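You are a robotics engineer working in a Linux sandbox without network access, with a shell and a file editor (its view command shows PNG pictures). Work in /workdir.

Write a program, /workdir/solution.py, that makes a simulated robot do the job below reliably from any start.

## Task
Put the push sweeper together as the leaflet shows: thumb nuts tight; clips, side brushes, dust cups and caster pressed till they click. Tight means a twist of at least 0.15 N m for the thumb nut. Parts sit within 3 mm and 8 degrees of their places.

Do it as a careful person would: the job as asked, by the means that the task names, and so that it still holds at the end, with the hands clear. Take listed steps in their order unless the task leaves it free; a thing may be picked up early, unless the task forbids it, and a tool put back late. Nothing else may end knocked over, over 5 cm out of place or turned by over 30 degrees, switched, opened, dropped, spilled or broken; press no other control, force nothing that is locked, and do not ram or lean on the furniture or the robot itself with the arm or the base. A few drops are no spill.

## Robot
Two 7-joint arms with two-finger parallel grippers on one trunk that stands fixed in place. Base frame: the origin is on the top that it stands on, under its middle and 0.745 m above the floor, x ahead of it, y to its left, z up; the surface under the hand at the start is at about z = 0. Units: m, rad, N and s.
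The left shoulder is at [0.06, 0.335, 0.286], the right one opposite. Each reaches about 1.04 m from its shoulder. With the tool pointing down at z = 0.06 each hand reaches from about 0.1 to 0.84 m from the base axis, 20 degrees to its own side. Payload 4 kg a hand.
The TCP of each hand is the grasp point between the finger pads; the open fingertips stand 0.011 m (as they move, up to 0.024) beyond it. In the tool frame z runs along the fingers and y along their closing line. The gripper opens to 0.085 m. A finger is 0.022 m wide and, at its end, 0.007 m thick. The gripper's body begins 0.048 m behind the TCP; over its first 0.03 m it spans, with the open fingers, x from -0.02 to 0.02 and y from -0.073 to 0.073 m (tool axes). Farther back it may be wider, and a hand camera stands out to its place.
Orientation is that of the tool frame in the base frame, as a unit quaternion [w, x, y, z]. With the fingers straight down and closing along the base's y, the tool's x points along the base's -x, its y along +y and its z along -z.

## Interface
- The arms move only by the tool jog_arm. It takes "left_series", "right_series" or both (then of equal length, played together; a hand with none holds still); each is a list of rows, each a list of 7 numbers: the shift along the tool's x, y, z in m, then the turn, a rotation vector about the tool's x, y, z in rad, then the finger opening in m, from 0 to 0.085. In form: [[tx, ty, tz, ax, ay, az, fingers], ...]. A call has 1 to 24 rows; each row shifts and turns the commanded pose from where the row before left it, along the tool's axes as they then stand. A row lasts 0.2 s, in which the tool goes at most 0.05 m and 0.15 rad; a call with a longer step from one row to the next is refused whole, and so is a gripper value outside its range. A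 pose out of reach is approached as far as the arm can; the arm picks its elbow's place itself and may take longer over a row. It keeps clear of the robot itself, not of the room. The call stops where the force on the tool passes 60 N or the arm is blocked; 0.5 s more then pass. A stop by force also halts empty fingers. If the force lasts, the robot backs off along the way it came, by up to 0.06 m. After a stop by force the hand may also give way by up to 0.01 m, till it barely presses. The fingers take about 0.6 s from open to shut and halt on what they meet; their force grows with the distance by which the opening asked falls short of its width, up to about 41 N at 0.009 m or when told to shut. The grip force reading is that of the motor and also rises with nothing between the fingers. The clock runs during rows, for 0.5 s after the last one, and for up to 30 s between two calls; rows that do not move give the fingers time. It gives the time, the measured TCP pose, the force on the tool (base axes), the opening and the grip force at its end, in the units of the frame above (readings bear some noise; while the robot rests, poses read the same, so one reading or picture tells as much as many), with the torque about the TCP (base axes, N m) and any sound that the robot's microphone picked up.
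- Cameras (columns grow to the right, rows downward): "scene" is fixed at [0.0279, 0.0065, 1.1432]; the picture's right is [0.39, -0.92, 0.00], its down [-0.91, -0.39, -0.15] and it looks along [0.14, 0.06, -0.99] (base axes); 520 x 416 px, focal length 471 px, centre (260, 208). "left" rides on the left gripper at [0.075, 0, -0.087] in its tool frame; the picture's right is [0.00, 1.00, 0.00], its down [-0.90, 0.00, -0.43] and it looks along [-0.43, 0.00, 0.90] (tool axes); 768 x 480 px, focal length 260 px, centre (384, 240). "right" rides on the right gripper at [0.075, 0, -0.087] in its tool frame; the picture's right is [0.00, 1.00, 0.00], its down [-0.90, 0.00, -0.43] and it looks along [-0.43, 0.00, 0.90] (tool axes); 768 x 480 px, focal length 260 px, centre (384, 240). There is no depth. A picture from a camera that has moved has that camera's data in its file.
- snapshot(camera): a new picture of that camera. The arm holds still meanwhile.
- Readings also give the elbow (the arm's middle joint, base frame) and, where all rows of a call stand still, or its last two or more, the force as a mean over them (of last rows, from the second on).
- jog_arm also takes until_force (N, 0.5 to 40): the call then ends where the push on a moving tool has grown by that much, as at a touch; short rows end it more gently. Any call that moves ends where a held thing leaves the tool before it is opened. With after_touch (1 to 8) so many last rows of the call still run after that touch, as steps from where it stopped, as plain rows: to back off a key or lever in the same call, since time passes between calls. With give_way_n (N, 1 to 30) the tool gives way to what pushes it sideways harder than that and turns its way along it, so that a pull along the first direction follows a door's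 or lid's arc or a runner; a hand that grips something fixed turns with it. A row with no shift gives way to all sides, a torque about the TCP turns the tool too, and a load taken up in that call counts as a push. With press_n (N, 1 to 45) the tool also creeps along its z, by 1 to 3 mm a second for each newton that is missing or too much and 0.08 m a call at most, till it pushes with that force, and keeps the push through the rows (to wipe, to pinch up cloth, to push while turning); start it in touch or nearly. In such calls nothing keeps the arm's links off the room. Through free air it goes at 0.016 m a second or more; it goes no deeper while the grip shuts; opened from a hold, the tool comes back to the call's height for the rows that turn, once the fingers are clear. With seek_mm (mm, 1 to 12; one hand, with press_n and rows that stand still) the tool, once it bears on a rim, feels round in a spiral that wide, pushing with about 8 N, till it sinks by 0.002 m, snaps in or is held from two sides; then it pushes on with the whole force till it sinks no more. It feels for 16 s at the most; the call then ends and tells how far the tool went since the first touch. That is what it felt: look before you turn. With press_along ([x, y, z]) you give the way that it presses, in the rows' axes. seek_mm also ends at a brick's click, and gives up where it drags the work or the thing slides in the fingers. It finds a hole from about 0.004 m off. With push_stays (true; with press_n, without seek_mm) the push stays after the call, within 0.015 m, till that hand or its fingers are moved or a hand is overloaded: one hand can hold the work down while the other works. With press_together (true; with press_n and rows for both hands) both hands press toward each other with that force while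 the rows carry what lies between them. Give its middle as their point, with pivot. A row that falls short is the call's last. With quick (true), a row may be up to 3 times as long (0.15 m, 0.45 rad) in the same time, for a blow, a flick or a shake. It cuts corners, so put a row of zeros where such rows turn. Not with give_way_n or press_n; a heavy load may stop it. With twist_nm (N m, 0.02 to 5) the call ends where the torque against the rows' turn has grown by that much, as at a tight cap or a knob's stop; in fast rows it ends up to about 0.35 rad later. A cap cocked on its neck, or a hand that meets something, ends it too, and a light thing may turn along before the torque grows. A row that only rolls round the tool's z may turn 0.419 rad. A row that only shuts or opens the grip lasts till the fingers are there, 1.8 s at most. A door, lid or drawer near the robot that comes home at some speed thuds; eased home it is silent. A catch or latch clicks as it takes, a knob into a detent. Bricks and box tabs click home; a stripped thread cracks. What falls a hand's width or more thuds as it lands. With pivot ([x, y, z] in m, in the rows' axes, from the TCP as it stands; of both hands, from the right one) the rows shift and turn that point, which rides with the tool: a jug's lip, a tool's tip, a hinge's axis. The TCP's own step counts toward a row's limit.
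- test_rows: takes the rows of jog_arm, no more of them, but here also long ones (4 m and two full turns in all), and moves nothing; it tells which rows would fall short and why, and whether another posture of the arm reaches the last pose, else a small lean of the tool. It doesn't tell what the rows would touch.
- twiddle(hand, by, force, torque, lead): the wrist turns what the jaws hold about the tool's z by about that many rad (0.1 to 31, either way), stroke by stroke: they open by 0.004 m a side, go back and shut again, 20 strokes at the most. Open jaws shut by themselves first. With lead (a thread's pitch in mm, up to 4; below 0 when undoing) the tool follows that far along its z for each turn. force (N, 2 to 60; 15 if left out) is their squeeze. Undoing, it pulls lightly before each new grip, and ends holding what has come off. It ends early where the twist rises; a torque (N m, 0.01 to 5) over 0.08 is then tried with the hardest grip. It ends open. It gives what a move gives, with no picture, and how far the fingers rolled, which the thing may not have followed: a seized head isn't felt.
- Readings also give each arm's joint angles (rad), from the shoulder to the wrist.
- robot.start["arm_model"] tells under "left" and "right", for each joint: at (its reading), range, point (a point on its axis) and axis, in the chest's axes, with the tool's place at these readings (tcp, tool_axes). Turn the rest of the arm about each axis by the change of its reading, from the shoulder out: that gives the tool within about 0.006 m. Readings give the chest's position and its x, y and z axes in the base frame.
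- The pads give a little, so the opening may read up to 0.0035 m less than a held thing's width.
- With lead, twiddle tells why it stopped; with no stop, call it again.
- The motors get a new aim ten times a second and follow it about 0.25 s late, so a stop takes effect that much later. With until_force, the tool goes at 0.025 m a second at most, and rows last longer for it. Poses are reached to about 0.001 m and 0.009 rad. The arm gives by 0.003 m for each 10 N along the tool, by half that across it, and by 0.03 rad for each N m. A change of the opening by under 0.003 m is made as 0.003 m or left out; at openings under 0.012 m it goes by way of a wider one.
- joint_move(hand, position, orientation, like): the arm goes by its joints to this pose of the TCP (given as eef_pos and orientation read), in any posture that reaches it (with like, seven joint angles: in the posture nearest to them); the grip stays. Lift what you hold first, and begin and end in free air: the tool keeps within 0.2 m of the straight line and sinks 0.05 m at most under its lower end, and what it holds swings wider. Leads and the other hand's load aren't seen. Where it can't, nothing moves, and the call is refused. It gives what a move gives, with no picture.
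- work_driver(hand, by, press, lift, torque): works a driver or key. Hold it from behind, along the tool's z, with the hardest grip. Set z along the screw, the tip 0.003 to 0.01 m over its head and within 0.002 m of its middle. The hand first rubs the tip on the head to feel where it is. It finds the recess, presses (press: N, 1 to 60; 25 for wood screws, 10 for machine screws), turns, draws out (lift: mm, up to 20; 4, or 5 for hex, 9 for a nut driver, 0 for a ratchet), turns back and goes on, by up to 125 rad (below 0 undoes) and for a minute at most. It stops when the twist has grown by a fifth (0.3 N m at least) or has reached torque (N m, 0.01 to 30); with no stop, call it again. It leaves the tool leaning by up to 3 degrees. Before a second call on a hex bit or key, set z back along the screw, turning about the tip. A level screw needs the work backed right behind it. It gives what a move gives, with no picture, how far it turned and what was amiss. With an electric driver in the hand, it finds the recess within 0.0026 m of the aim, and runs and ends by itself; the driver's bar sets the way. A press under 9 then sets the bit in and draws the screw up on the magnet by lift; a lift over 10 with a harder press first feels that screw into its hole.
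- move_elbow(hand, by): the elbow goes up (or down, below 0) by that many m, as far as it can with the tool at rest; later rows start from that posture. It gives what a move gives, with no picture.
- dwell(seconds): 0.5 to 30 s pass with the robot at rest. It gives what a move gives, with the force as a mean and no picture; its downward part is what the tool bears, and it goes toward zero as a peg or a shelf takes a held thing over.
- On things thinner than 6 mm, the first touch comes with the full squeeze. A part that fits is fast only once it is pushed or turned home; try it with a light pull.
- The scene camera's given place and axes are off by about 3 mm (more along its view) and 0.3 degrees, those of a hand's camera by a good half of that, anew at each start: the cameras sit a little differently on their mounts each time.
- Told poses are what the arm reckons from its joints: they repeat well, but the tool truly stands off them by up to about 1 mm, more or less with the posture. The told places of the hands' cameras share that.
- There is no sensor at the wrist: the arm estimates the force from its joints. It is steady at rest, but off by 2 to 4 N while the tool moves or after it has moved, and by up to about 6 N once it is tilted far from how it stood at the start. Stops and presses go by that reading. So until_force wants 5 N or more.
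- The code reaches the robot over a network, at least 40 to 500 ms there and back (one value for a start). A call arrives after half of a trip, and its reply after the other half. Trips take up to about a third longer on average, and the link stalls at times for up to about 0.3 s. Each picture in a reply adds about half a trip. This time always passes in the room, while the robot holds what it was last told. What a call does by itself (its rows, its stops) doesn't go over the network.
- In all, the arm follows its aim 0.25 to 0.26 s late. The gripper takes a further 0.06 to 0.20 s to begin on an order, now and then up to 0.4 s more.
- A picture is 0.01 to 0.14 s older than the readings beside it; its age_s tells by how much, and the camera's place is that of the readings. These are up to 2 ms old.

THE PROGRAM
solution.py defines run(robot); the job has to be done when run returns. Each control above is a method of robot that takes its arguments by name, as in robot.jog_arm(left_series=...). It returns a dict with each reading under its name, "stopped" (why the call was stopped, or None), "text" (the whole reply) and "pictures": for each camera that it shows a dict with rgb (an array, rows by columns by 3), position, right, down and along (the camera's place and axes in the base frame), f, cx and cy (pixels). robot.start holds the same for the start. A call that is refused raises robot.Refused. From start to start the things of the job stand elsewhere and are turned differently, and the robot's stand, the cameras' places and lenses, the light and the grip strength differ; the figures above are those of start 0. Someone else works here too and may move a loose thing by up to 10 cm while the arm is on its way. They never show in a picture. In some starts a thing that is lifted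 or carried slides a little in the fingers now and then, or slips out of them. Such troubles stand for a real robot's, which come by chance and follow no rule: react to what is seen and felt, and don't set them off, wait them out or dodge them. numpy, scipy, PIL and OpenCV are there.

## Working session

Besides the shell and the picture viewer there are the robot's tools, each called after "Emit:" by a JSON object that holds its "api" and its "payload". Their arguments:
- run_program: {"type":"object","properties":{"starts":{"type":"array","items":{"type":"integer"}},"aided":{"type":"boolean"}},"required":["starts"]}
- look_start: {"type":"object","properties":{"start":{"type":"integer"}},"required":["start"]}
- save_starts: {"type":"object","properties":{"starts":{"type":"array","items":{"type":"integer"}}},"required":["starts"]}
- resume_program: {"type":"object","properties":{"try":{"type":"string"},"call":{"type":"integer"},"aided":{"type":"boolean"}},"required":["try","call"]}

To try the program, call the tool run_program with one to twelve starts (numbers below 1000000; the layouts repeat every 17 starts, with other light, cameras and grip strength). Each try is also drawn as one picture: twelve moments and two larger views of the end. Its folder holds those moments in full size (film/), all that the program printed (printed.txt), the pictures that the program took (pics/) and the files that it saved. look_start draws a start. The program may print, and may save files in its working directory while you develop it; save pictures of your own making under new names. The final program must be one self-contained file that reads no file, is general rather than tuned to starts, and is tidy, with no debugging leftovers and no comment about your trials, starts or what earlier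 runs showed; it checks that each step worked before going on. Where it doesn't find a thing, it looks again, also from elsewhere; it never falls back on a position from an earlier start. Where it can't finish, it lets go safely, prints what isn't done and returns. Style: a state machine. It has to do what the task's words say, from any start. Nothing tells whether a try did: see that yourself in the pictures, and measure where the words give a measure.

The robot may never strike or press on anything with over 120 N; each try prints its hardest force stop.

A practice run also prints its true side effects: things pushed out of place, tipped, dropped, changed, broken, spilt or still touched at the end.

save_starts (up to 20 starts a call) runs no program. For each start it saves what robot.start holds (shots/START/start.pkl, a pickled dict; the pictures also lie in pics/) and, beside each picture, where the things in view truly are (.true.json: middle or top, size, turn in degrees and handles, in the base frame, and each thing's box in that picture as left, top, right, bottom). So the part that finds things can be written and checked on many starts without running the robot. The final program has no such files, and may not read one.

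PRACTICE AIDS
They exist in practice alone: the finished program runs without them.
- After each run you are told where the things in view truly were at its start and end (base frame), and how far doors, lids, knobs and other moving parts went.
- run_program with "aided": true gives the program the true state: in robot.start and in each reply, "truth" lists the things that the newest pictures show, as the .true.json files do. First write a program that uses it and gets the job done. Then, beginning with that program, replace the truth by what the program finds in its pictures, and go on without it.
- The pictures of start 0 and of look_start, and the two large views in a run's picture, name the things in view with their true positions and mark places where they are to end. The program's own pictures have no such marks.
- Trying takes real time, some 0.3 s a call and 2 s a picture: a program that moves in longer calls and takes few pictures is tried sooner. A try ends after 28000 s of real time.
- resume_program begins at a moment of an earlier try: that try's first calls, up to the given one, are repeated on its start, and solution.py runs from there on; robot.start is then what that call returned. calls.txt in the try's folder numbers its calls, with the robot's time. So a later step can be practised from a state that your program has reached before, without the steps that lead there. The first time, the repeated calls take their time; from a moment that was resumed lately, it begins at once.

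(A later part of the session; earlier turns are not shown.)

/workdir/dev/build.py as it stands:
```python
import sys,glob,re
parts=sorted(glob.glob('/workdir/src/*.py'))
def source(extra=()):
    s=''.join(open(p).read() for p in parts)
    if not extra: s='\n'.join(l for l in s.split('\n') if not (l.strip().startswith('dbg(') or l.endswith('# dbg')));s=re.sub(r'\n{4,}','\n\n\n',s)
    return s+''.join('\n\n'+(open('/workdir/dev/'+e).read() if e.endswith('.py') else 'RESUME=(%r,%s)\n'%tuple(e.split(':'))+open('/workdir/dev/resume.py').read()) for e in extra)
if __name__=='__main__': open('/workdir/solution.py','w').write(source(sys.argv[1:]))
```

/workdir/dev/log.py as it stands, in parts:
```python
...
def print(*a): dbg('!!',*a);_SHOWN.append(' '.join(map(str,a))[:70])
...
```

```bash
cd /workdir; cat src/a_head.py src/d_robot.py src/e_views.py
```

```text
"""Assembles the push sweeper, step by step as its leaflet shows."""
import itertools
import math
import re
from contextlib import suppress
from dataclasses import dataclass, field, replace
from enum import Enum, auto
from functools import lru_cache, partial

import cv2
import numpy as np
from scipy.sparse.csgraph import dijkstra
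from scipy.spatial import ConvexHull, QhullError
from scipy.spatial.transform import Rotation

MM = 0.001
DEG = math.pi / 180
EX, EY, EZ = np.eye(3)
DOWN = np.diag([-1.0, 1.0, -1.0])


# ---------------------------------------------------------------- rigid motions

def turn(vector):
    """The rotation matrix of a rotation vector."""
    return cv2.Rodrigues(np.asarray(vector, float))[0]


def turn_of(matrix):
    """The rotation vector of a rotation matrix or of a frame."""
    return Rotation.from_matrix(matrix[:3, :3]).as_rotvec()


def pose(place=(0, 0, 0), axes=np.eye(3)):
    result = np.eye(4)
    result[:3, :3], result[:3, 3] = axes, place
    return result


def spun(vector):
    return pose(axes=turn(vector))


def flat_pose(x, y, yaw, z=0.0):
    return pose((x, y, z), turn(EZ * yaw))


def inverse(frame):
    return pose(-frame[:3, :3].T @ frame[:3, 3], frame[:3, :3].T)


def apply(frame, points):
    return np.asarray(points, float) @ frame[:3, :3].T + frame[:3, 3]


def shifted(frame, by):
    return pose(frame[:3, 3] + by, frame[:3, :3])


def nudged(frame, step, about):
    """The frame shifted by step[:3] and turned by step[3:] about a point."""
    spin = turn(step[3:])
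    return pose(about + spin @ (frame[:3, 3] - about) + step[:3], spin @ frame[:3, :3])


def yaw_of(frame):
    return math.atan2(frame[1, 0], frame[0, 0])


def wrap(angle, period=math.tau):
    return (angle + period / 2) % period - period / 2


def norm(vector):
    return np.sqrt(np.einsum("...i,...i", vector, vector))


def unit(vector):
    return vector / (norm(vector)[..., None] + 1e-12)


def arc(cosine):
    return np.arccos(np.clip(cosine, -1, 1))


def angle_between(a, b):
    return arc(unit(a) @ unit(b))


def aligning(a, b):
    """The least rotation that takes the direction a to the direction b."""
    axis = np.cross(a, b)
    if norm(axis) < 1e-9:
        axis = np.cross(a, EX if abs(unit(a)[0]) < 0.9 else EY)
    return turn(unit(axis) * angle_between(a, b))


# ---------------------------------------------------------------- the robot's body

FULL_OPEN = 0.085
CAMERA = pose((0.075, 0, -0.0874), turn(EY * -0.445) @ turn(EZ * math.pi / 2))
FOCAL, PICTURE_SIZE = 260.0, np.array([768, 480])
POLE = Thing(Shape([rod(50, 0, 90, sides=12), box(-110, 70, -34, 34, 86, 122),
                    prism(circle(22, sides=8), 100, 700, top=circle(22, -145, sides=8)),
                    box(-220, 20, -110, 110, 700, 950)]), np.eye(4))
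HAND_BULK = Shape([box(-22, 22, -76, 76, -105, 26), box(-60, 100, -55, 55, -190, -80)])


def tip_reach(opening):
    """How far the fingertips stand beyond the TCP; they swing on links 57.5 mm long."""
    return math.sqrt(0.0575 ** 2 - (opening / 2 - 0.0057) ** 2) - 0.033


@lru_cache(maxsize=None)
def hand_shape(opening_mm):
    """The gripper as its camera sees it, in the tool's frame."""
    half, tip = opening_mm / 2, tip_reach(opening_mm * MM) / MM
    links = np.float32([(half + 1, tip - 38), (half + 15, tip - 37), (half + 32, tip - 46),
                        (70, -80), (70, -105), (5, -105), (5, -75)])
    solids = [box(-17, 17, -32, 32, -105, -54), rod(39, -160, -100, sides=12)]
    for s in (1, -1):
        solids += [box(-11, 11, s * half, s * (half + 7.5), tip - 38, tip),
                   box(-9, 9, s * (half + 7), s * (half + 13), tip - 45, tip - 6.5),
                   prism(cv2.convexHull(links)[:, 0] * (s, 1), -19.5, 19.5, 0)]
    return Shape(solids)


@lru_cache(maxsize=None)
def hand_beads(opening_mm):
    """Balls (x, y, z, radius) that fill the gripper, in the tool's frame."""
    half, tip = opening_mm / 2, tip_reach(opening_mm * MM) / MM
    finger = [(x, half + y, tip - 0.5, 0.5) for x in (-10.5, -3.5, 3.5, 10.5) for y in (0.5, 7)]
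    finger += [(x, half + 3.75, tip - z, 3.75) for x in (-7.5, 0, 7.5) for z in (4, 11, 18, 26)]
    finger += [(x, half + y, tip - z, r) for x in (-4.5, 4.5) for y, z, r in ((9, 10, 4), (11, 20, 7))]
    finger += [(0, half + 14, tip - 33, 12), (0, half + 17, tip - 48, 18)]
    finger += [(0, 43 + half / 6, z, 22) for z in (-62, -88)]
    body = [(0, 0, -72, 20), (0, 0, -95, 30), (0, 0, -122, 42), (-42, 0, -103, 28), (79, 10, -99, 23), (79, -10, -99, 23),
            (52, 22, -152, 36), (52, -22, -152, 36)]
    return np.vstack([finger, np.multiply(finger, (1, -1, 1, 1)), body]) * MM


@lru_cache(maxsize=None)
def link_shape(length_mm, radius_mm):
    return Shape([rod(radius_mm, -0.8 * radius_mm, length_mm + 0.8 * radius_mm, sides=10)])


def link(start, end, radius_mm):
    return Thing(link_shape(round(norm(end - start) / 0.01) * 10, radius_mm), pose(start, aligning(EZ, end - start)))


class Chain:
    """One arm's kinematics, from the model that the robot gives."""

    # the joints between which balls are strung, the share of the way for each ball, their radius
    LIMBS = ((1, 3, (0.3, 0.47, 0.65, 0.82, 1), 0.066), (3, 5, (0.2, 0.4, 0.6, 0.8), 0.056),
             (5, 6, (0, 0.4, 0.75), 0.05))
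    UPPER_BEADS, LIMB_BEADS = 5, 12

    def __init__(self, start, side):
        model, chest = start["arm_model"][side], np.array(start["chest position"])
        self.zero, self.limits = np.array(model["at"]), np.array(model["range"])
        self.points, self.axes = np.array(model["point"]) + chest, unit(np.array(model["axis"]))
        self.tool = pose(model["tcp"] + chest, Rotation.from_matrix(np.transpose(model["tool_axes"])).as_matrix())
        points, tools = self.forward(np.zeros((1, 7)))
        self.shoulder = np.r_[points[0, 0, :2], points[0, 1, 2]]
        self.upper, self.fore, self.hand = np.diff([*points[0, [1, 3, 5], 2], tools[0, 2, 3]])
        turned = [self.forward(np.eye(7)[[k]] * 0.1)[1][0] @ inverse(tools[0]) for k in range(7)]
        self.senses = np.sign([turn_of(frame).sum() for frame in turned])

    def forward(self, postures):
        """The joints' places and the tool's frame for each row of joint angles."""
        axes, place = np.eye(3)[None], np.zeros((len(postures), 3))
        points = []
        for point, axis, angles in zip(self.points, self.axes, (postures - self.zero).T):
            points.append(axes @ point + place)
            axes = axes @ Rotation.from_rotvec(angles[:, None] * axis).as_matrix()
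            place = points[-1] - axes @ point
        frames = np.tile(np.eye(4), (len(postures), 1, 1))
        frames[:, :3, :3], frames[:, :3, 3] = axes, place
        return np.stack(points, 1), frames @ self.tool

    def solve(self, tools):
        """Joint angles with the elbow straight up, and how far (rad) they are inside the joints' ranges."""
        wrist = tools[:, :3, 3] - self.hand * tools[:, :3, 2] - self.shoulder
        out, heading = norm(wrist[:, :2]), np.arctan2(wrist[:, 1], wrist[:, 0])
        bend = (out ** 2 + wrist[:, 2] ** 2 - self.upper ** 2 - self.fore ** 2) / (2 * self.upper * self.fore)
        elbow = np.arccos(np.clip(bend, -1, 1))
        lift = np.arctan2(out, wrist[:, 2]) - np.arctan2(self.fore * np.sin(elbow),
                                                         self.upper + self.fore * np.cos(elbow))
        forearm = Rotation.from_euler("ZY", np.c_[heading, lift + elbow]).as_matrix()
        rest = forearm.transpose(0, 2, 1) @ tools[:, :3, :3] @ turn(EZ * math.pi)
        sign = np.where(rest[:, 0, 2] < 0, -1, 1)
        postures = np.c_[heading, lift, 0 * lift, elbow, np.arctan2(sign * rest[:, 1, 2], sign * rest[:, 0, 2]),
                         sign * np.arccos(np.clip(rest[:, 2, 2], -1, 1)),
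                         np.arctan2(sign * rest[:, 2, 1], -sign * rest[:, 2, 0])] * self.senses
        slack = np.minimum(postures - self.limits[:, 0], self.limits[:, 1] - postures)
        slack[:, 3] = np.minimum(slack[:, 3], elbow - 0.25)
        slack[:, 6] -= 0.1
        return postures, np.minimum(slack.min(1), 3 * (out - 0.12))

    def beads(self, postures, opening):
        """The centres (posture, ball, xyz) and the radii of balls that fill the arm and its hand."""
        points, tools = self.forward(postures)
        hand = hand_beads(round(opening / MM))
        centres = [points[:, [a]] + (points[:, [b]] - points[:, [a]]) * np.reshape(shares, (1, -1, 1))
                   for a, b, shares, _ in self.LIMBS]
        centres.append(hand[:, :3] @ tools[:, :3, :3].transpose(0, 2, 1) + tools[:, None, :3, 3])
        radii = [radius for _, _, shares, radius in self.LIMBS for _ in shares]
        return np.concatenate(centres, 1), np.r_[radii, hand[:, 3]]

    def column(self):
        return link(self.shoulder * (1, 1, 0), self.shoulder, 52)

    def raised_arm(self):
        return link(self.shoulder, self.shoulder + EZ * self.upper, 85)

    def limbs(self, posture):
        points = self.forward(posture[None])[0][0]
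        return [link(points[1], points[3], 68), link(points[3], points[5], 60), link(points[5], points[6], 50)]


# ---------------------------------------------------------------- pictures, and fitting shapes to them

SWEEP_REACH = 30


class Viewpoint:
    """A hand camera's place, with the things that block its sight."""

    def __init__(self, frame, blockers):
        self.frame, self.blockers = frame, blockers
        self.focal, self.middle = FOCAL, PICTURE_SIZE / 2 - 0.5

    @property
    def eye(self):
        return self.frame[:3, 3]

    def project(self, points):
        local = apply(inverse(self.frame), points)
        return local[..., :2] / np.maximum(local[..., 2:], 0.01) * self.focal + self.middle

    def on_level(self, pixels, level):
        """Where the rays through these pixels meet a level plane."""
        rays = np.insert((pixels - self.middle) / self.focal, 2, 1, -1) @ self.frame[:3, :3].T
        return self.eye + rays * (level - self.eye[2]) / np.minimum(rays[..., 2:], -0.05)

    def shows(self, points, others=(), grow=1.5 * MM):
        pixels = self.project(points)
        ahead = (points - self.eye) @ self.frame[:3, 2] > 0.02
        result = ahead & ((pixels > 3) & (pixels < PICTURE_SIZE - 4)).all(1)
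        for things, margin in ((self.blockers, grow), (others, -0.1 * MM)):
            for thing in things:
                result[result] = ~thing.hides(self.eye, points[result], margin)
        return result


class View(Viewpoint):
    """A picture, with its colours taken relative to the grey of the table."""

    def __init__(self, picture, mount, blockers):
        axes = Rotation.from_matrix(np.c_[picture["right"], picture["down"], picture["along"]]).as_matrix()
        self.told = pose(picture["position"], axes)
        super().__init__(self.told @ mount, blockers)
        self.focal, self.middle = picture["f"], np.array([picture["cx"], picture["cy"]]) - 0.5
        image = cv2.GaussianBlur(picture["rgb"].astype(np.float32), (0, 0), 0.6)
        self.image = image / self.grey_of(image)
        soft = np.log(cv2.GaussianBlur(self.image, (0, 0), 1) + 0.15)
        self.tint = soft[..., [0, 2]] - soft[..., [1]]
        self.bright = np.log(cv2.GaussianBlur(self.image.mean(2), (0, 0), 0.7) + 0.02)
        self.light = 0.4 + 0.6 * cv2.GaussianBlur(self.image.mean(2), (0, 0), 6)
        self.grain = np.median(norm(np.diff(self.image[:240], axis=1)))
        self.edge_maps = None

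    @staticmethod
    def grey_of(image):
        pixels = cv2.resize(image, None, fx=0.125, fy=0.125, interpolation=cv2.INTER_AREA).reshape(-1, 3) + 1
        pixels = pixels[pixels.sum(1) > 0.5 * np.percentile(pixels.sum(1), 80)]
        grey = np.ones(3, np.float32)
        for spread in (0.35, 0.2, 0.12):
            tint = np.ptp(np.log(pixels / grey), axis=1)
            grey = np.median(pixels[tint <= max(spread, np.percentile(tint, 10))], 0)
        return grey

    def sample(self, layer, pixels):
        column, row = np.clip(np.round(pixels), 0, PICTURE_SIZE - 1).astype(int).T
        return layer[row.T, column.T]

    def strength(self, slope, light):
        """0 for a change of colour that may be grain, up to 1 for a clear edge."""
        return np.clip((slope - 1.2 * self.grain) / (0.11 * light), 0, 1)

    def edges_across(self, pixels, normals, reach):
        """Steps along each pixel's normal, and at each step: the strength of an edge there and its finer offset."""
        steps = np.arange(-reach - 1, reach + 1.01, 0.5)
        profile = 0
        for aside in (-1, 0, 1):
            line = (pixels + aside * normals[:, ::-1] * (1, -1))[:, None] + normals[:, None] * steps[:, None]
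            profile = profile + cv2.remap(self.image, line.astype(np.float32), None, cv2.INTER_LINEAR,
                                          borderMode=cv2.BORDER_REPLICATE) / 3
        slope = norm(profile[:, 2:] - profile[:, :-2])
        strength = self.strength(slope, self.sample(self.light, pixels)[:, None])[:, 1:-1]
        before, here, after = slope[:, :-2], slope[:, 1:-1], slope[:, 2:]
        finer = np.clip(0.25 * (before - after) / np.minimum(before - 2 * here + after, -1e-6), -0.5, 0.5)
        return steps[2:-2], strength * ((here > before) & (here >= after)), finer

    def nearest_edges(self, pixels, normals, reach):
        """How far along its normal each pixel has to go to an edge, and that edge's strength."""
        steps, strength, finer = self.edges_across(pixels, normals, reach)
        best = np.arange(len(pixels)), np.argmax(strength * np.exp(-1.4 * (steps / reach) ** 2), 1)
        return steps[best[1]] + finer[best], strength[best]

    def edges_facing(self):
        """Maps of the edges' strength, one for each of eight directions of their normal."""
        if self.edge_maps is None:
            right, down = (cv2.Sobel(self.image, -1, *order, scale=1 / 8) for order in ((1, 0), (0, 1)))
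            slopes = [norm(right * math.cos(a) + down * math.sin(a)) for a in np.arange(8) * math.pi / 8]
            maps = [self.strength(slopes[k] - slopes[k - 4], 2 * self.light) for k in range(8)]
            self.edge_maps = np.array([np.pad(cv2.GaussianBlur(np.float32(m), (0, 0), 0.7), SWEEP_REACH) for m in maps])
        return self.edge_maps


class Outline:
    """The points on a thing's edges that a view shows."""

    def __init__(self, view, thing, others=(), most=2500):
        self.view, shape = view, thing.shape
        facing = shape.in_sight(apply(inverse(thing.frame), view.eye))
        facing = facing[::1 + len(facing) // most]
        chosen = facing[view.shows(apply(thing.frame, shape.points[facing]), others)]
        self.share = len(chosen) / max(len(facing), 1)
        self.points, self.steps = shape.points[chosen], shape.tangents[chosen] * shape.lengths[chosen, None]

    def __len__(self):
        return len(self.points)

    def drawn(self, frame):
        """Pixels, normals and the lengths of edge (px) that they stand for."""
        pixels = self.view.project(apply(frame, self.points))
        along = (self.view.project(apply(frame, self.points + 0.1 * self.steps)) - pixels) * 10
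        return pixels, unit(along)[:, ::-1] * (1, -1), np.minimum(norm(along), 4)

    def rates(self, frame, normals, about):
        """How fast the points move along their normals (px), for shifts and for turns about a point."""
        points = apply(frame, self.points)
        local = apply(inverse(self.view.frame), points)
        pull = np.c_[normals, -np.sum(normals * local[:, :2], 1) / local[:, 2]] * self.view.focal / local[:, 2:]
        pull = pull @ self.view.frame[:3, :3].T
        return np.c_[pull, np.cross(points - about, pull)]

    def misfit(self, frame, reach, about):
        """Gaps to the picture's edges (px), their weights and their rates."""
        pixels, normals, lengths = self.drawn(frame)
        gaps, strength = self.view.nearest_edges(pixels, normals, reach)
        return gaps, strength * lengths / 3, self.rates(frame, normals, about)

    def search(self, thing, spans, axes=np.eye(3)):
        """Tries a whole grid of small shifts and turns, within spans along and about these axes."""
        if len(self) < 8:
            return thing.frame
        basis = np.kron(np.eye(2), axes)
        pixels, normals, lengths = self.drawn(thing.frame)
        rates = self.rates(thing.frame, normals, thing.centre) @ basis
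        counts = np.minimum(np.round(spans * np.sqrt(np.mean(rates ** 2, 0)) / 0.7), 10).astype(int)
        moves = np.stack(np.meshgrid(*[np.arange(-n, n + 1) / max(n, 1) for n in counts]), -1).reshape(-1, 6)
        some = slice(None, None, 1 + len(self) // 500)
        offsets = np.float32(rates[some] * spans) @ np.float32(moves.T)
        reach = int(min(np.abs(offsets).max(), 40)) + 2
        strength = np.float32(self.view.edges_across(pixels[some], normals[some], reach)[1])
        strength = cv2.GaussianBlur(strength, (9, 1), 1.8)
        steps = np.clip(np.round(2 * (offsets + reach)).astype(np.int32), 0, 4 * reach)
        scores = lengths[some] @ np.take_along_axis(strength, steps, 1) * (1 - 0.04 * np.sum(moves ** 2, 1))
        return nudged(thing.frame, basis @ (moves[scores.argmax()] * spans), thing.centre)

    def slid(self, frame, shifts):
        """Roughly how well the outline lies on edges, for each of these shifts over the picture (whole px)."""
        maps, (pixels, normals, lengths) = self.view.edges_facing(), self.drawn(frame)
        strides = np.array([1, maps.shape[2]])
        facing = np.round(np.arctan2(normals[:, 1], normals[:, 0]) * 8 / math.pi).astype(int) % 8
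        spots = (np.clip(np.round(pixels).astype(int), 0, PICTURE_SIZE - 1) + SWEEP_REACH) @ strides + facing * maps[0].size
        return np.float32(lengths / lengths.sum()) @ maps.take(spots[:, None] + np.clip(shifts, -SWEEP_REACH, SWEEP_REACH) @ strides)

    def agreement(self, frame):
        """The share of the outline that lies on edges of the picture."""
        if len(self) < 8:
            return 0.0
        pixels, normals, lengths = self.drawn(frame)
        gaps, strength = self.view.nearest_edges(pixels, normals, 2)
        return float(lengths @ (strength * np.exp(-0.5 * (gaps / 0.8) ** 2)) / lengths.sum())


def robust_step(gaps, weights, rates, stiffness, so_far, scale):
    """The step that closes the gaps, disregarding odd ones, against springs that pull back to the first guess."""
    step = np.zeros(rates.shape[1])
    for _ in range(5):
        trust = weights / (1 + ((gaps - rates @ step) / scale) ** 2) ** 2
        step = np.linalg.solve(rates.T @ (rates * trust[:, None]) + np.diag(stiffness),
                               rates.T @ (trust * gaps) - stiffness * so_far)
    return step


def leeway(shifts_mm, turns_deg):
    return np.r_[np.multiply(shifts_mm, MM), np.multiply(turns_deg, DEG)] + 1e-7


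ON_TABLE = leeway((20, 20, 0), (0, 0, 20))
UNCALIBRATED = leeway((20, 20, 4), (0.6, 0.6, 20))


def settle(outlines, thing, free, axes=np.eye(3), reaches=(4, 3, 2, 2)):
    """Moves a thing onto the edges in the views of its outlines, within a leeway along and about these axes."""
    frame, about = thing.frame, thing.centre
    basis, moved = np.kron(np.eye(2), axes), np.zeros(6)
    outlines = [outline for outline in outlines if len(outline) >= 8]
    for reach in reaches if outlines else ():
        gaps, weights, rates = map(np.concatenate, zip(*(outline.misfit(frame, reach, about) for outline in outlines)))
        moved = moved + robust_step(gaps, weights, rates @ basis, free ** -2, moved, 0.3 * reach)
        frame = nudged(thing.frame, basis @ moved, about)
    return frame


def fit(view, thing, free=ON_TABLE, axes=np.eye(3), others=()):
    """A thing's frame, fitted to the picture, and how well it agrees with it."""
    outline = Outline(view, thing, others)
    frame = settle([outline], thing, free, axes)
    return frame, outline.agreement(frame)


def refit(view, thing, spans, free, axes=np.eye(3), others=()):
    """Like fit, for a thing that may be off by as much as the spans."""
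    outline = Outline(view, thing, others)
    starts = thing, thing.at(outline.search(thing, spans, axes))
    frames = [settle([outline], start, free, axes, (3, 2, 2, 2)) for start in starts]
    return max(((frame, outline.agreement(frame)) for frame in frames), key=lambda result: result[1])


def sweep(view, thing, yaws, reach, others=(), about=None):
    """Turns a thing on the table and slides it over the picture by up to reach px; gives its best frame."""
    centre = thing.centre if about is None else np.r_[about[:2], thing.centre[2]]
    span = np.arange(-reach, reach + 1, 1 + reach // 10)
    shifts = np.stack(np.meshgrid(span, span), -1).reshape(-1, 2)
    best, best_frame, outline, outline_yaw = -1, thing.frame, None, math.inf
    for yaw in yaws:
        frame = nudged(thing.frame, np.r_[0, 0, 0, 0, 0, yaw], centre)
        if abs(yaw - outline_yaw) > 20 * DEG:
            outline, outline_yaw = Outline(view, thing.at(frame), others, 300), yaw
        if len(outline) < 8:
            continue
        scores = outline.slid(frame, shifts)
        if scores.max() > best:
            best = scores.max()
            best_frame = shifted(frame, view.on_level(view.project(centre) + shifts[scores.argmax()], centre[2]) - centre)
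    return best_frame


def calibrate(views, shell, mount):
    """Finds a camera's seat on its hand, from views of the shell that are turned differently."""
    about = shell.centre
    matrix = np.diag(np.r_[leeway((20, 20, 0.3), (0.15, 0.15, 10)), leeway((3, 3, 3), (0.4, 0.4, 0.4))] ** -2)
    vector, agreements = np.zeros(12), []
    for view in views:
        guess = sweep(view, shell, np.arange(-2, 2.1) * DEG, 9)
        frame, agreement = max((fit(view, shell.at(shifted(guess, (view.eye - about) * share)), UNCALIBRATED)
                                for share in (-0.015, 0, 0.015)), key=lambda result: result[1])
        gaps, weights, rates = Outline(view, shell.at(frame)).misfit(frame, 2, about)
        weights = weights / (1 + (gaps / 0.6) ** 2) ** 2 * (agreement > 0.35)
        gaps = gaps + rates @ np.r_[shell.at(frame).centre - about, turn_of(frame @ inverse(shell.frame))]
        about_eye, axes = rates[:, 3:] + np.cross(about - view.eye, rates[:, :3]), view.frame[:3, :3]
        rates = np.c_[rates, -rates[:, :3] @ axes, -about_eye @ axes]
        matrix, vector = matrix + rates.T @ (rates * weights[:, None]), vector + rates.T @ (weights * gaps)
    step = np.linalg.solve(matrix, vector)
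    frame, mount = nudged(shell.frame, step[:6], about), mount @ nudged(np.eye(4), step[6:], np.zeros(3))
    for view in views:
        view.frame = view.told @ mount
        agreements.append(Outline(view, shell.at(frame)).agreement(frame))
    return mount, flat_pose(*frame[:2, 3], yaw_of(frame)), min(agreements)


# ---------------------------------------------------------------- finding the shell and the leaflet

def table_grid(step):
    return np.mgrid[-0.4:0.9:step, -0.95:0.95:step, 0:1].reshape(3, -1).T, np.mgrid[-0.4:0.9:step, -0.95:0.95:step].shape[1:]


def fit_shell(view, frame, contents, free, others=()):
    """The shell's frame, fitted from this one, and how well the shell and its contents then agree with the picture."""
    def things_at(frame):
        return [Thing(SHELL, frame)] + [part.at(frame @ part.frame) for part in contents]

    shell, *parts = things_at(frame)
    things = things_at(refit(view, shell, leeway((5, 5, 0), (0, 0, 2)), free, others=parts + list(others))[0])
    agreed, length = 0.0, 1e-9
    for thing in things:
        outline = Outline(view, thing, [other for other in things if other is not thing] + list(others))
        if len(outline) >= 8:
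            share = outline.drawn(thing.frame)[2].sum()
            agreed, length = agreed + share * outline.agreement(thing.frame), length + share
    return things[0].frame, agreed / length


def find_shell(views, contents=(), others=()):
    """The shell's frame and its agreement, from the teal that the views show on the table."""
    step = 0.006
    cells, size = table_grid(step)
    cells[:, 2] = 0.012
    votes = np.zeros(len(cells), np.float32)
    for view in views:
        shown = np.flatnonzero(view.shows(cells, others))
        pixels = view.project(cells[shown])
        (red, blue), bright = view.sample(view.tint, pixels).T, view.sample(view.bright, pixels)
        is_teal = (red < -0.25) & (blue > red + 0.15) & (blue < 0.15)
        is_table = (np.hypot(red, blue) < 0.12) & (np.abs(bright + 0.2) < 0.45)
        votes[shown] += np.select([is_teal, is_table], [1, -1], 0.2 if contents else -1)
    votes = np.clip(votes, -1, 1).reshape(size)
    around = np.mgrid[-33:34, -33:34].reshape(2, -1).T * step
    best = -math.inf
    for yaw in np.arange(0, 180, 4) * DEG:
        beyond = (np.abs(around @ turn(EZ * yaw)[:2, :2]) - (0.095, 0.137)).max(1).reshape(67, 67)
        scores = cv2.filter2D(votes, -1, np.float32((beyond < 0) * 2.0 - (beyond < 0.025)))
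        if scores.max() > best:
            best, guess = scores.max(), flat_pose(*cells[scores.argmax(), :2], yaw)
    view, results = max(views, key=lambda v: v.shows(apply(guess, SHELL.points[::20])).sum()), []
    for frame in guess @ END_FOR_END:
        for sway, reach in ((15, 29), (6, 9))[not contents:]:
            hiding = [thing.at(frame @ thing.frame) for thing in contents]
            frame = sweep(view, Thing(SHELL, frame), np.arange(-sway, sway + 1, 1.5) * DEG, reach, hiding)
        results.append(fit_shell(view, frame, contents, ON_TABLE))
    return max(results, key=lambda result: result[1])


def find_leaflet(views, shell):
    """The leaflet's frame and how well its drawings are seen there; it stands somewhere beyond the shell."""
    inked = [(s + ds, y + dy, 0) for s, y in LEAFLET_DRAWINGS for ds in (-8, 8) for dy in (-16, 0, 16)]
    blank = [(s, y, 0) for s in (9, 97, 169, 262, 290) for y in range(-200, 201, 40)]
    blank += [(s, y, 0) for s in (45, 133, 218) for y in (-250, -210, 210, 250)]
    spots = apply(LEAFLET_FACE, np.array(inked + blank) * MM)
    worth = np.r_[np.ones(len(inked)), np.full(len(blank), -len(inked) / len(blank))]
    colours = []
    for view in views:
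        colourful = np.clip((norm(view.tint) - 0.1) / 0.1, 0, 1)
        pixels = np.mgrid[0:PICTURE_SIZE[1]:4, 0:PICTURE_SIZE[0]:4].reshape(2, -1)[::-1].T
        rays = np.insert((pixels - view.middle) / view.focal, 2, 1, 1)
        clear = view.shows(apply(view.frame, 0.25 * rays)).reshape(PICTURE_SIZE[::-1] // 4)
        clear = cv2.resize(clear.astype(np.float32), tuple(PICTURE_SIZE))
        colours.append((cv2.GaussianBlur(colourful, (0, 0), 2) - 0.4) * clear)

    def scores(places, yaw):
        points = places[:, None] + spots @ turn(EZ * yaw).T
        return sum(view.sample(colour, view.project(points)) for view, colour in zip(views, colours)) @ worth

    heading = math.atan2(*shell[1::-1, 3]) if shell[:2, 0] @ shell[:2, 3] < 0 else yaw_of(shell)
    frame = flat_pose(*shell[:2, 3], heading) @ pose((0.27, 0, 0))
    for (depth, width, sway), step in (((0.15, 0.3, 36), 0.015), ((0.02, 0.02, 6), 0.004)):
        places = apply(frame, np.mgrid[-depth:depth:step, -width:width:step, 0:1].reshape(3, -1).T)
        yaws = yaw_of(frame) + np.linspace(-sway, sway, 13) * DEG
        table = np.array([scores(places, yaw) for yaw in yaws])
        k, j = np.unravel_index(table.argmax(), table.shape)
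        frame = flat_pose(*places[j, :2], yaws[k])
    return frame, table.max() / len(inked)
```

```bash
cd /workdir; head -40 runs/029_start96/log.txt | cut -c1-220; head -20 runs/029_start96/calls.txt | cut -c1-200; ls runs/029_start96/pics | head
```

```text
[0] GET_BEARINGS 0.0
[2]   bearings 0.01 0.07
[2] !! GET_BEARINGS: the shell is not in sight
[2] RECOVER 0.0
[2] GET_BEARINGS 0.0
[6]   bearings 0.03 0.09
[6] !! GET_BEARINGS: the shell is not in sight
[6] RECOVER 4.5
[6] GET_BEARINGS 4.5
[10]   bearings 0.88 0.76
[12] !! GET_BEARINGS: the left hand falls short of its aim
[12] RECOVER 13.9
[12] SURVEY 13.9
[13]   felt 0 0.8 0.1 0.0095
[14]   felt 134 0.5 1.4 0.0025
[15]   felt 154 0.2 2.4 0.0026
[16]   felt 216 0.6 4.3 0.0025
[25] calibrated left 4 [-0.28  0.36 -0.16] [ 1.  -2.9  1.1] 0.78
[25]   notice ['clip0.92', 'large g0.76', 'cover0.94', 'dust cu0.85', 'dust cu0.84', 'thumb n0.94', 'thumb n0.93', 'dust cu0.41^']
[25]   notice ['middle 0.81', 'cover0.94']
[25]   notice ['middle 0.84', 'large g0.79', 'large g0.78', 'dust cu0.87', 'dust cu0.87', 'thumb n0.94', 'small g0.55^']
[25]   notice ['middle 0.83', 'cover0.94']
[27]   notice ['side br0.92', 'clip0.90', 'comb0.88', 'large g0.83', 'cover0.83', 'dust cu0.78', 'thumb n0.93', 'caster0.74^', 'caster0.41^']
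[29]   missed caster [ 0.355 -0.142  0.011] 0.01
[29]   notice ['clip0.83', 'large g0.83', 'roller0.81', 'side br0.78', 'side br0.73', 'cover0.95', 'dust cu0.92', 'thumb n0.95', 'thumb n0.92', 'small g0.83', 'wheel0.42^', 'caster0.42^']
[33]   notice ['clip0.92', 'cover0.50', 'thumb n0.40^']
[35]   felt 188 0.4 1.7 0.0026
[36]   felt 219 0.3 1.7 0.0026
[37]   felt 252 0.6 2.1 0.0025
[38]   felt 290 0.8 2.4 0.0026
[39]   felt 324 0.5 1.8 0.0025
[48] calibrated right 4 [-0.63 -0.22  1.93] [ 1.5 -1.2 -4.3] 0.8
[48]   notice ['clip0.93', 'large g0.79', 'cover0.96', 'dust cu0.89', 'dust cu0.84', 'thumb n0.96', 'thumb n0.96']
[48]   notice ['middle 0.81', 'cover0.95']
[48]   notice ['middle 0.84', 'large g0.80', 'large g0.76', 'dust cu0.86', 'dust cu0.83', 'thumb n0.89', 'thumb n0.52^', 'thumb n0.46^']
[48]   notice ['middle 0.86', 'cover0.95']
[50]   missed small gear [ 0.14  -0.495  0.01 ] 0.15
[50]   missed wheel [ 0.402 -0.521  0.014] 0.02
[50]   missed caster [ 0.328 -0.627  0.011] 0.02
[50]   notice ['clip0.96', 'large g0.88', 'side br0.88', 'wheel0.70', 'small g0.86']
1 0.2 s snapshot
2 0.8 s snapshot
3 3.3 s jog_arm
4 4.5 s jog_arm
5 4.8 s snapshot
6 5.3 s snapshot
7 8.2 s jog_arm
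8 9.6 s jog_arm
9 9.8 s snapshot
10 10.3 s snapshot
11 12.9 s jog_arm
12 13.9 s jog_arm
13 15.0 s joint_move
14 18.2 s joint_move
15 19.5 s joint_move
16 21.5 s joint_move
17 26.1 s joint_move
18 30.6 s joint_move
19 30.9 s snapshot
20 36.6 s joint_move
000_left.json
000_left.png
000_right.json
000_right.png
000_scene.json
000_scene.png
001_left.json
001_left.png
002_right.json
002_right.png
```

```bash
cd /workdir; ls runs/029_start96/pics | head -24; python - <<'E'
import cv2,glob,numpy as np
fs=sorted(glob.glob('runs/029_start96/pics/00[1-6]_*.png'))
print(fs)
ims=[cv2.resize(cv2.imread(f),(640,400)) for f in fs[:6]]
cv2.imwrite('v/a.png',np.vstack([np.hstack(ims[i:i+2]) for i in (0,2,4)]))
E
```

```text
000_left.json
000_left.png
000_right.json
000_right.png
000_scene.json
000_scene.png
001_left.json
001_left.png
002_right.json
002_right.png
005_left.json
005_left.png
006_right.json
006_right.png
010_left.json
010_left.png
011_right.json
011_right.png
023_left.json
023_left.png
026_left.json
026_left.png
029_left.json
029_left.png
['runs/029_start96/pics/001_left.png', 'runs/029_start96/pics/002_right.png', 'runs/029_start96/pics/005_left.png', 'runs/029_start96/pics/006_right.png']Traceback (most recent call last):
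  File "<stdin>", line 5, in <module>
    return _nx.concatenate(arrs, 1, dtype=dtype, casting=casting)
           ~~~~~~~~~~~~~~~^^^^^^^^^^^^^^^^^^^^^^^^^^^^^^^^^^^^^^^
ValueError: need at least one array to concatenate
```

View /workdir/v/a.png

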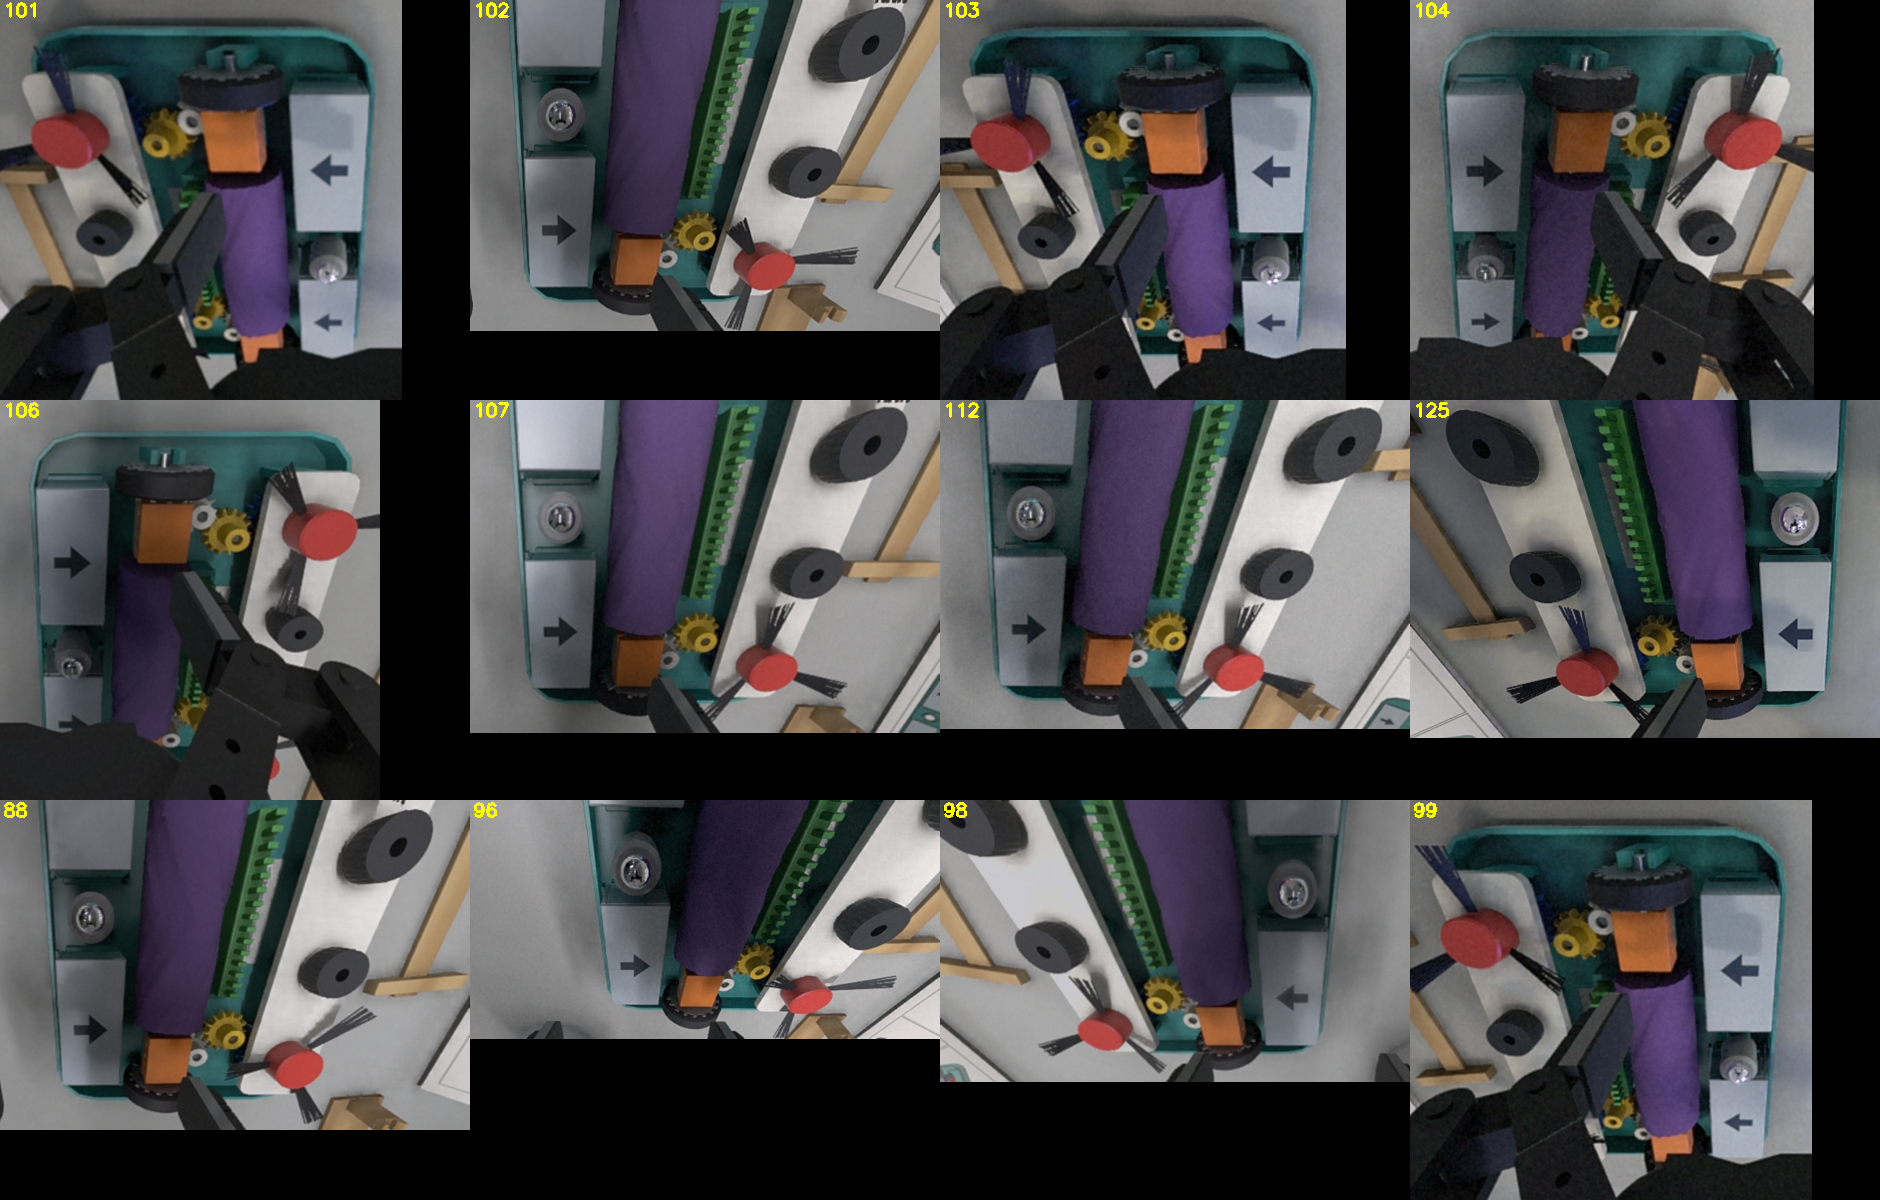

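```bash
cd /workdir; python - <<'E'
import cv2,glob,numpy as np
fs=['001_left','002_right','005_left','006_right','010_left','011_right']
ims=[cv2.resize(cv2.imread(f'runs/029_start96/pics/{f}.png'),(640,400)) for f in fs]
cv2.imwrite('v/a.png',np.vstack([np.hstack(ims[i:i+2]) for i in (0,2,4)]))
E
cat dev/lib.py
```

```text
import sys,json,glob,pickle,time
sys.path.insert(0,'/workdir/dev')
import build as _b
for _p in _b.parts: exec(compile(open(_p).read(),_p,'exec'))
def dbg(*a): print(*a)
np.set_printoptions(precision=3,suppress=True,linewidth=200)
def start_of(s): return pickle.load(open(f'/workdir/shots/{s}/start.pkl','rb'))
def grid(ims,cols):
    h=max(i.shape[0] for i in ims);w=max(i.shape[1] for i in ims);W=np.zeros((h*((len(ims)+cols-1)//cols),w*cols,3),np.uint8)
    for k,i in enumerate(ims): W[k//cols*h:k//cols*h+i.shape[0],k%cols*w:k%cols*w+i.shape[1]]=i
    return W
def save(ims,cols,name='a'): cv2.imwrite(f'/workdir/v/{name}.png',grid(ims,cols)[...,::-1])
def load_pic(f):
    c=json.load(open(f.replace('.png','.json')));c={k:np.array(v) if isinstance(v,list) else v for k,v in c.items()};c['rgb']=cv2.imread(f)[...,::-1];return c
def tool_of(st,side):
    w,x,y,z=st[side+'_orientation'];return pose(st[side+'_eef_pos'],Rotation.from_quat([x,y,z,w]).as_matrix())
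def start_views(st):
    ch={s:Chain(st,s) for s in('left','right')};B=[POLE]
    for s,c in ch.items(): B+=[c.column(),Thing(hand_shape(85),tool_of(st,s))]
    out=[]
    for s,o in (('left','right'),('right','left')):
        v=View(st['pictures'][s],np.eye(4),B+ch[s].limbs(np.array(st[s+'_joint angles']))[:2]+ch[o].limbs(np.array(st[o+'_joint angles'])));out.append(v)
    return out
def canvas(v,scale=1): return cv2.resize(np.clip(v.image*130,0,255).astype(np.uint8),None,fx=scale,fy=scale,interpolation=cv2.INTER_CUBIC)
def dots(im,v,thing,scale=1,col=(255,0,0),others=(),r=8,off=(0,0)):
    o=Outline(v,thing,others)
    if len(o):
        for q in (o.drawn(thing.frame)[0]-off+0.5)*scale-0.5: cv2.circle(im,tuple((q*16).astype(int).tolist()),r,col,-1,cv2.LINE_AA,4)
def truth(s,name):
    th={}
    for f in glob.glob(f'/workdir/shots/{s}/pics/*.true.json'):
        for t in json.load(open(f))['things']:
            if t['name']==name: th[tuple(t['centre'])]=t
    return list(th.values())
class FakeRobot:
    Refused=RuntimeError
    def __init__(s,start): s.start=start
class Rec:
    def __init__(s,d):
        s.d=glob.glob(f'/workdir/runs/{d}')[0];s.log=pickle.load(open(s.d+'/log.pkl','rb'));s.room=Room();rb=FakeRobot(s.log['start'])
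        s.arms={k:Arm(rb,k,s.room) for k in('left','right')};s.arms['left'].other,s.arms['right'].other=s.arms['right'],s.arms['left']
        s.V=s.log['views'];s.files=sorted(glob.glob(s.d+'/pics/*t.png'))
    def set(s,i):
        e=s.V[i];a=s.arms[e['side']];a.reading=a.other.reading=e['reading'];a.mount=e['mount']
        s.room.shell=None if e['shell'] is None else Thing(SHELL,e['shell']);s.room.leaflet=None if e['leaflet'] is None else Thing(LEAFLET,e['leaflet'])
        if 'KINDS' in globals():
            K={k.name:k for k in KINDS};s.room.parts=[Part(K[n].shape,f,K[n],*t) for n,f,*t in e['parts']]
            if 'bounds' in e: s.room.bounds=e['bounds'];s.room.on_table=e['on_table'];s.room.stands=[Thing(K[n].stand,f) for n,f in e['stands']]
            a.load=e['load'] and Part(K[e['load'][0]].shape,e['load'][1],K[e['load'][0]])
        return a
    def file(s,i):
        e=s.V[i];fs=[f for f in s.files if f.endswith(e['side']+'.png') and np.allclose(json.load(open(f[:-3]+'json'))['position'],e['pos'],atol=1e-5)]
        return min(fs,key=lambda f:abs(int(f.split('/')[-1].split('_')[0])-e['n']))
    def view(s,i,mount=None):
        a=s.set(i)
        if mount is not None: a.mount=mount
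        a.camera_offsets=[np.array(e['pos'])-apply(tool_of(e['reading'],a.side),CAMERA[:3,3]) for e in s.V[:i] if e['side']==a.side]
        v=a.view_of(load_pic(s.file(i)));v.arm=a;v.n=s.V[i]['n'];return v
    def at(s,n): return [i for i,e in enumerate(s.V) if e['n']==n][0]
TN={'comb':'lint comb','roller':'brush roller','wheel':'sweeper wheel','clip':'axle clip','cover':'gear cover','caster':'ball caster'}
def label(im,v,p,scale=1,off=(0,0),col=(255,255,0)):
    q=(v.project(p.centre)-off)*scale;cv2.putText(im,f'{p.kind.name[:7]} {p.score:.2f}',(int(q[0])-25,int(q[1])-14),0,0.38,col,1,cv2.LINE_AA)

class Sim:
    "kinematic stand-in: joint_move and jog only"
    Refused=RuntimeError
    def __init__(s,start): s.start=start;s.ch={k:Chain(start,k) for k in('left','right')};s.st=dict(start);s.n=0
    def put(s,side,q):
        T=s.ch[side].forward(np.array(q)[None])[1][0];x,y,z,w=Rotation.from_matrix(T[:3,:3]).as_quat()
        s.st.update({side+'_joint angles':list(q),side+'_eef_pos':T[:3,3],side+'_orientation':[w,x,y,z],'stopped':None,'text':''});s.n+=1;return dict(s.st)
    def joint_move(s,hand,position,orientation,like): return s.put(hand,like)
    def jog_arm(s,**a):
        side='left' if 'left_series' in a else 'right';T=tool_of(s.st,side);q=np.array(s.st[side+'_joint angles'])
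        for r in a[side+'_series']:
            T=T@pose(r[:3],turn(r[3:6]))
            for _ in range(5):
                F=s.ch[side].forward(np.vstack([q,q+np.eye(7)*1e-4]))[1];e=lambda A:np.r_[A[:3,3]-F[0,:3,3],turn_of(A@inverse(F[0]))]
                q=q+np.linalg.pinv(np.array([e(f) for f in F[1:]]).T/1e-4)@e(T)
        s.st[side+'_width']=r[6];return s.put(side,q)
```

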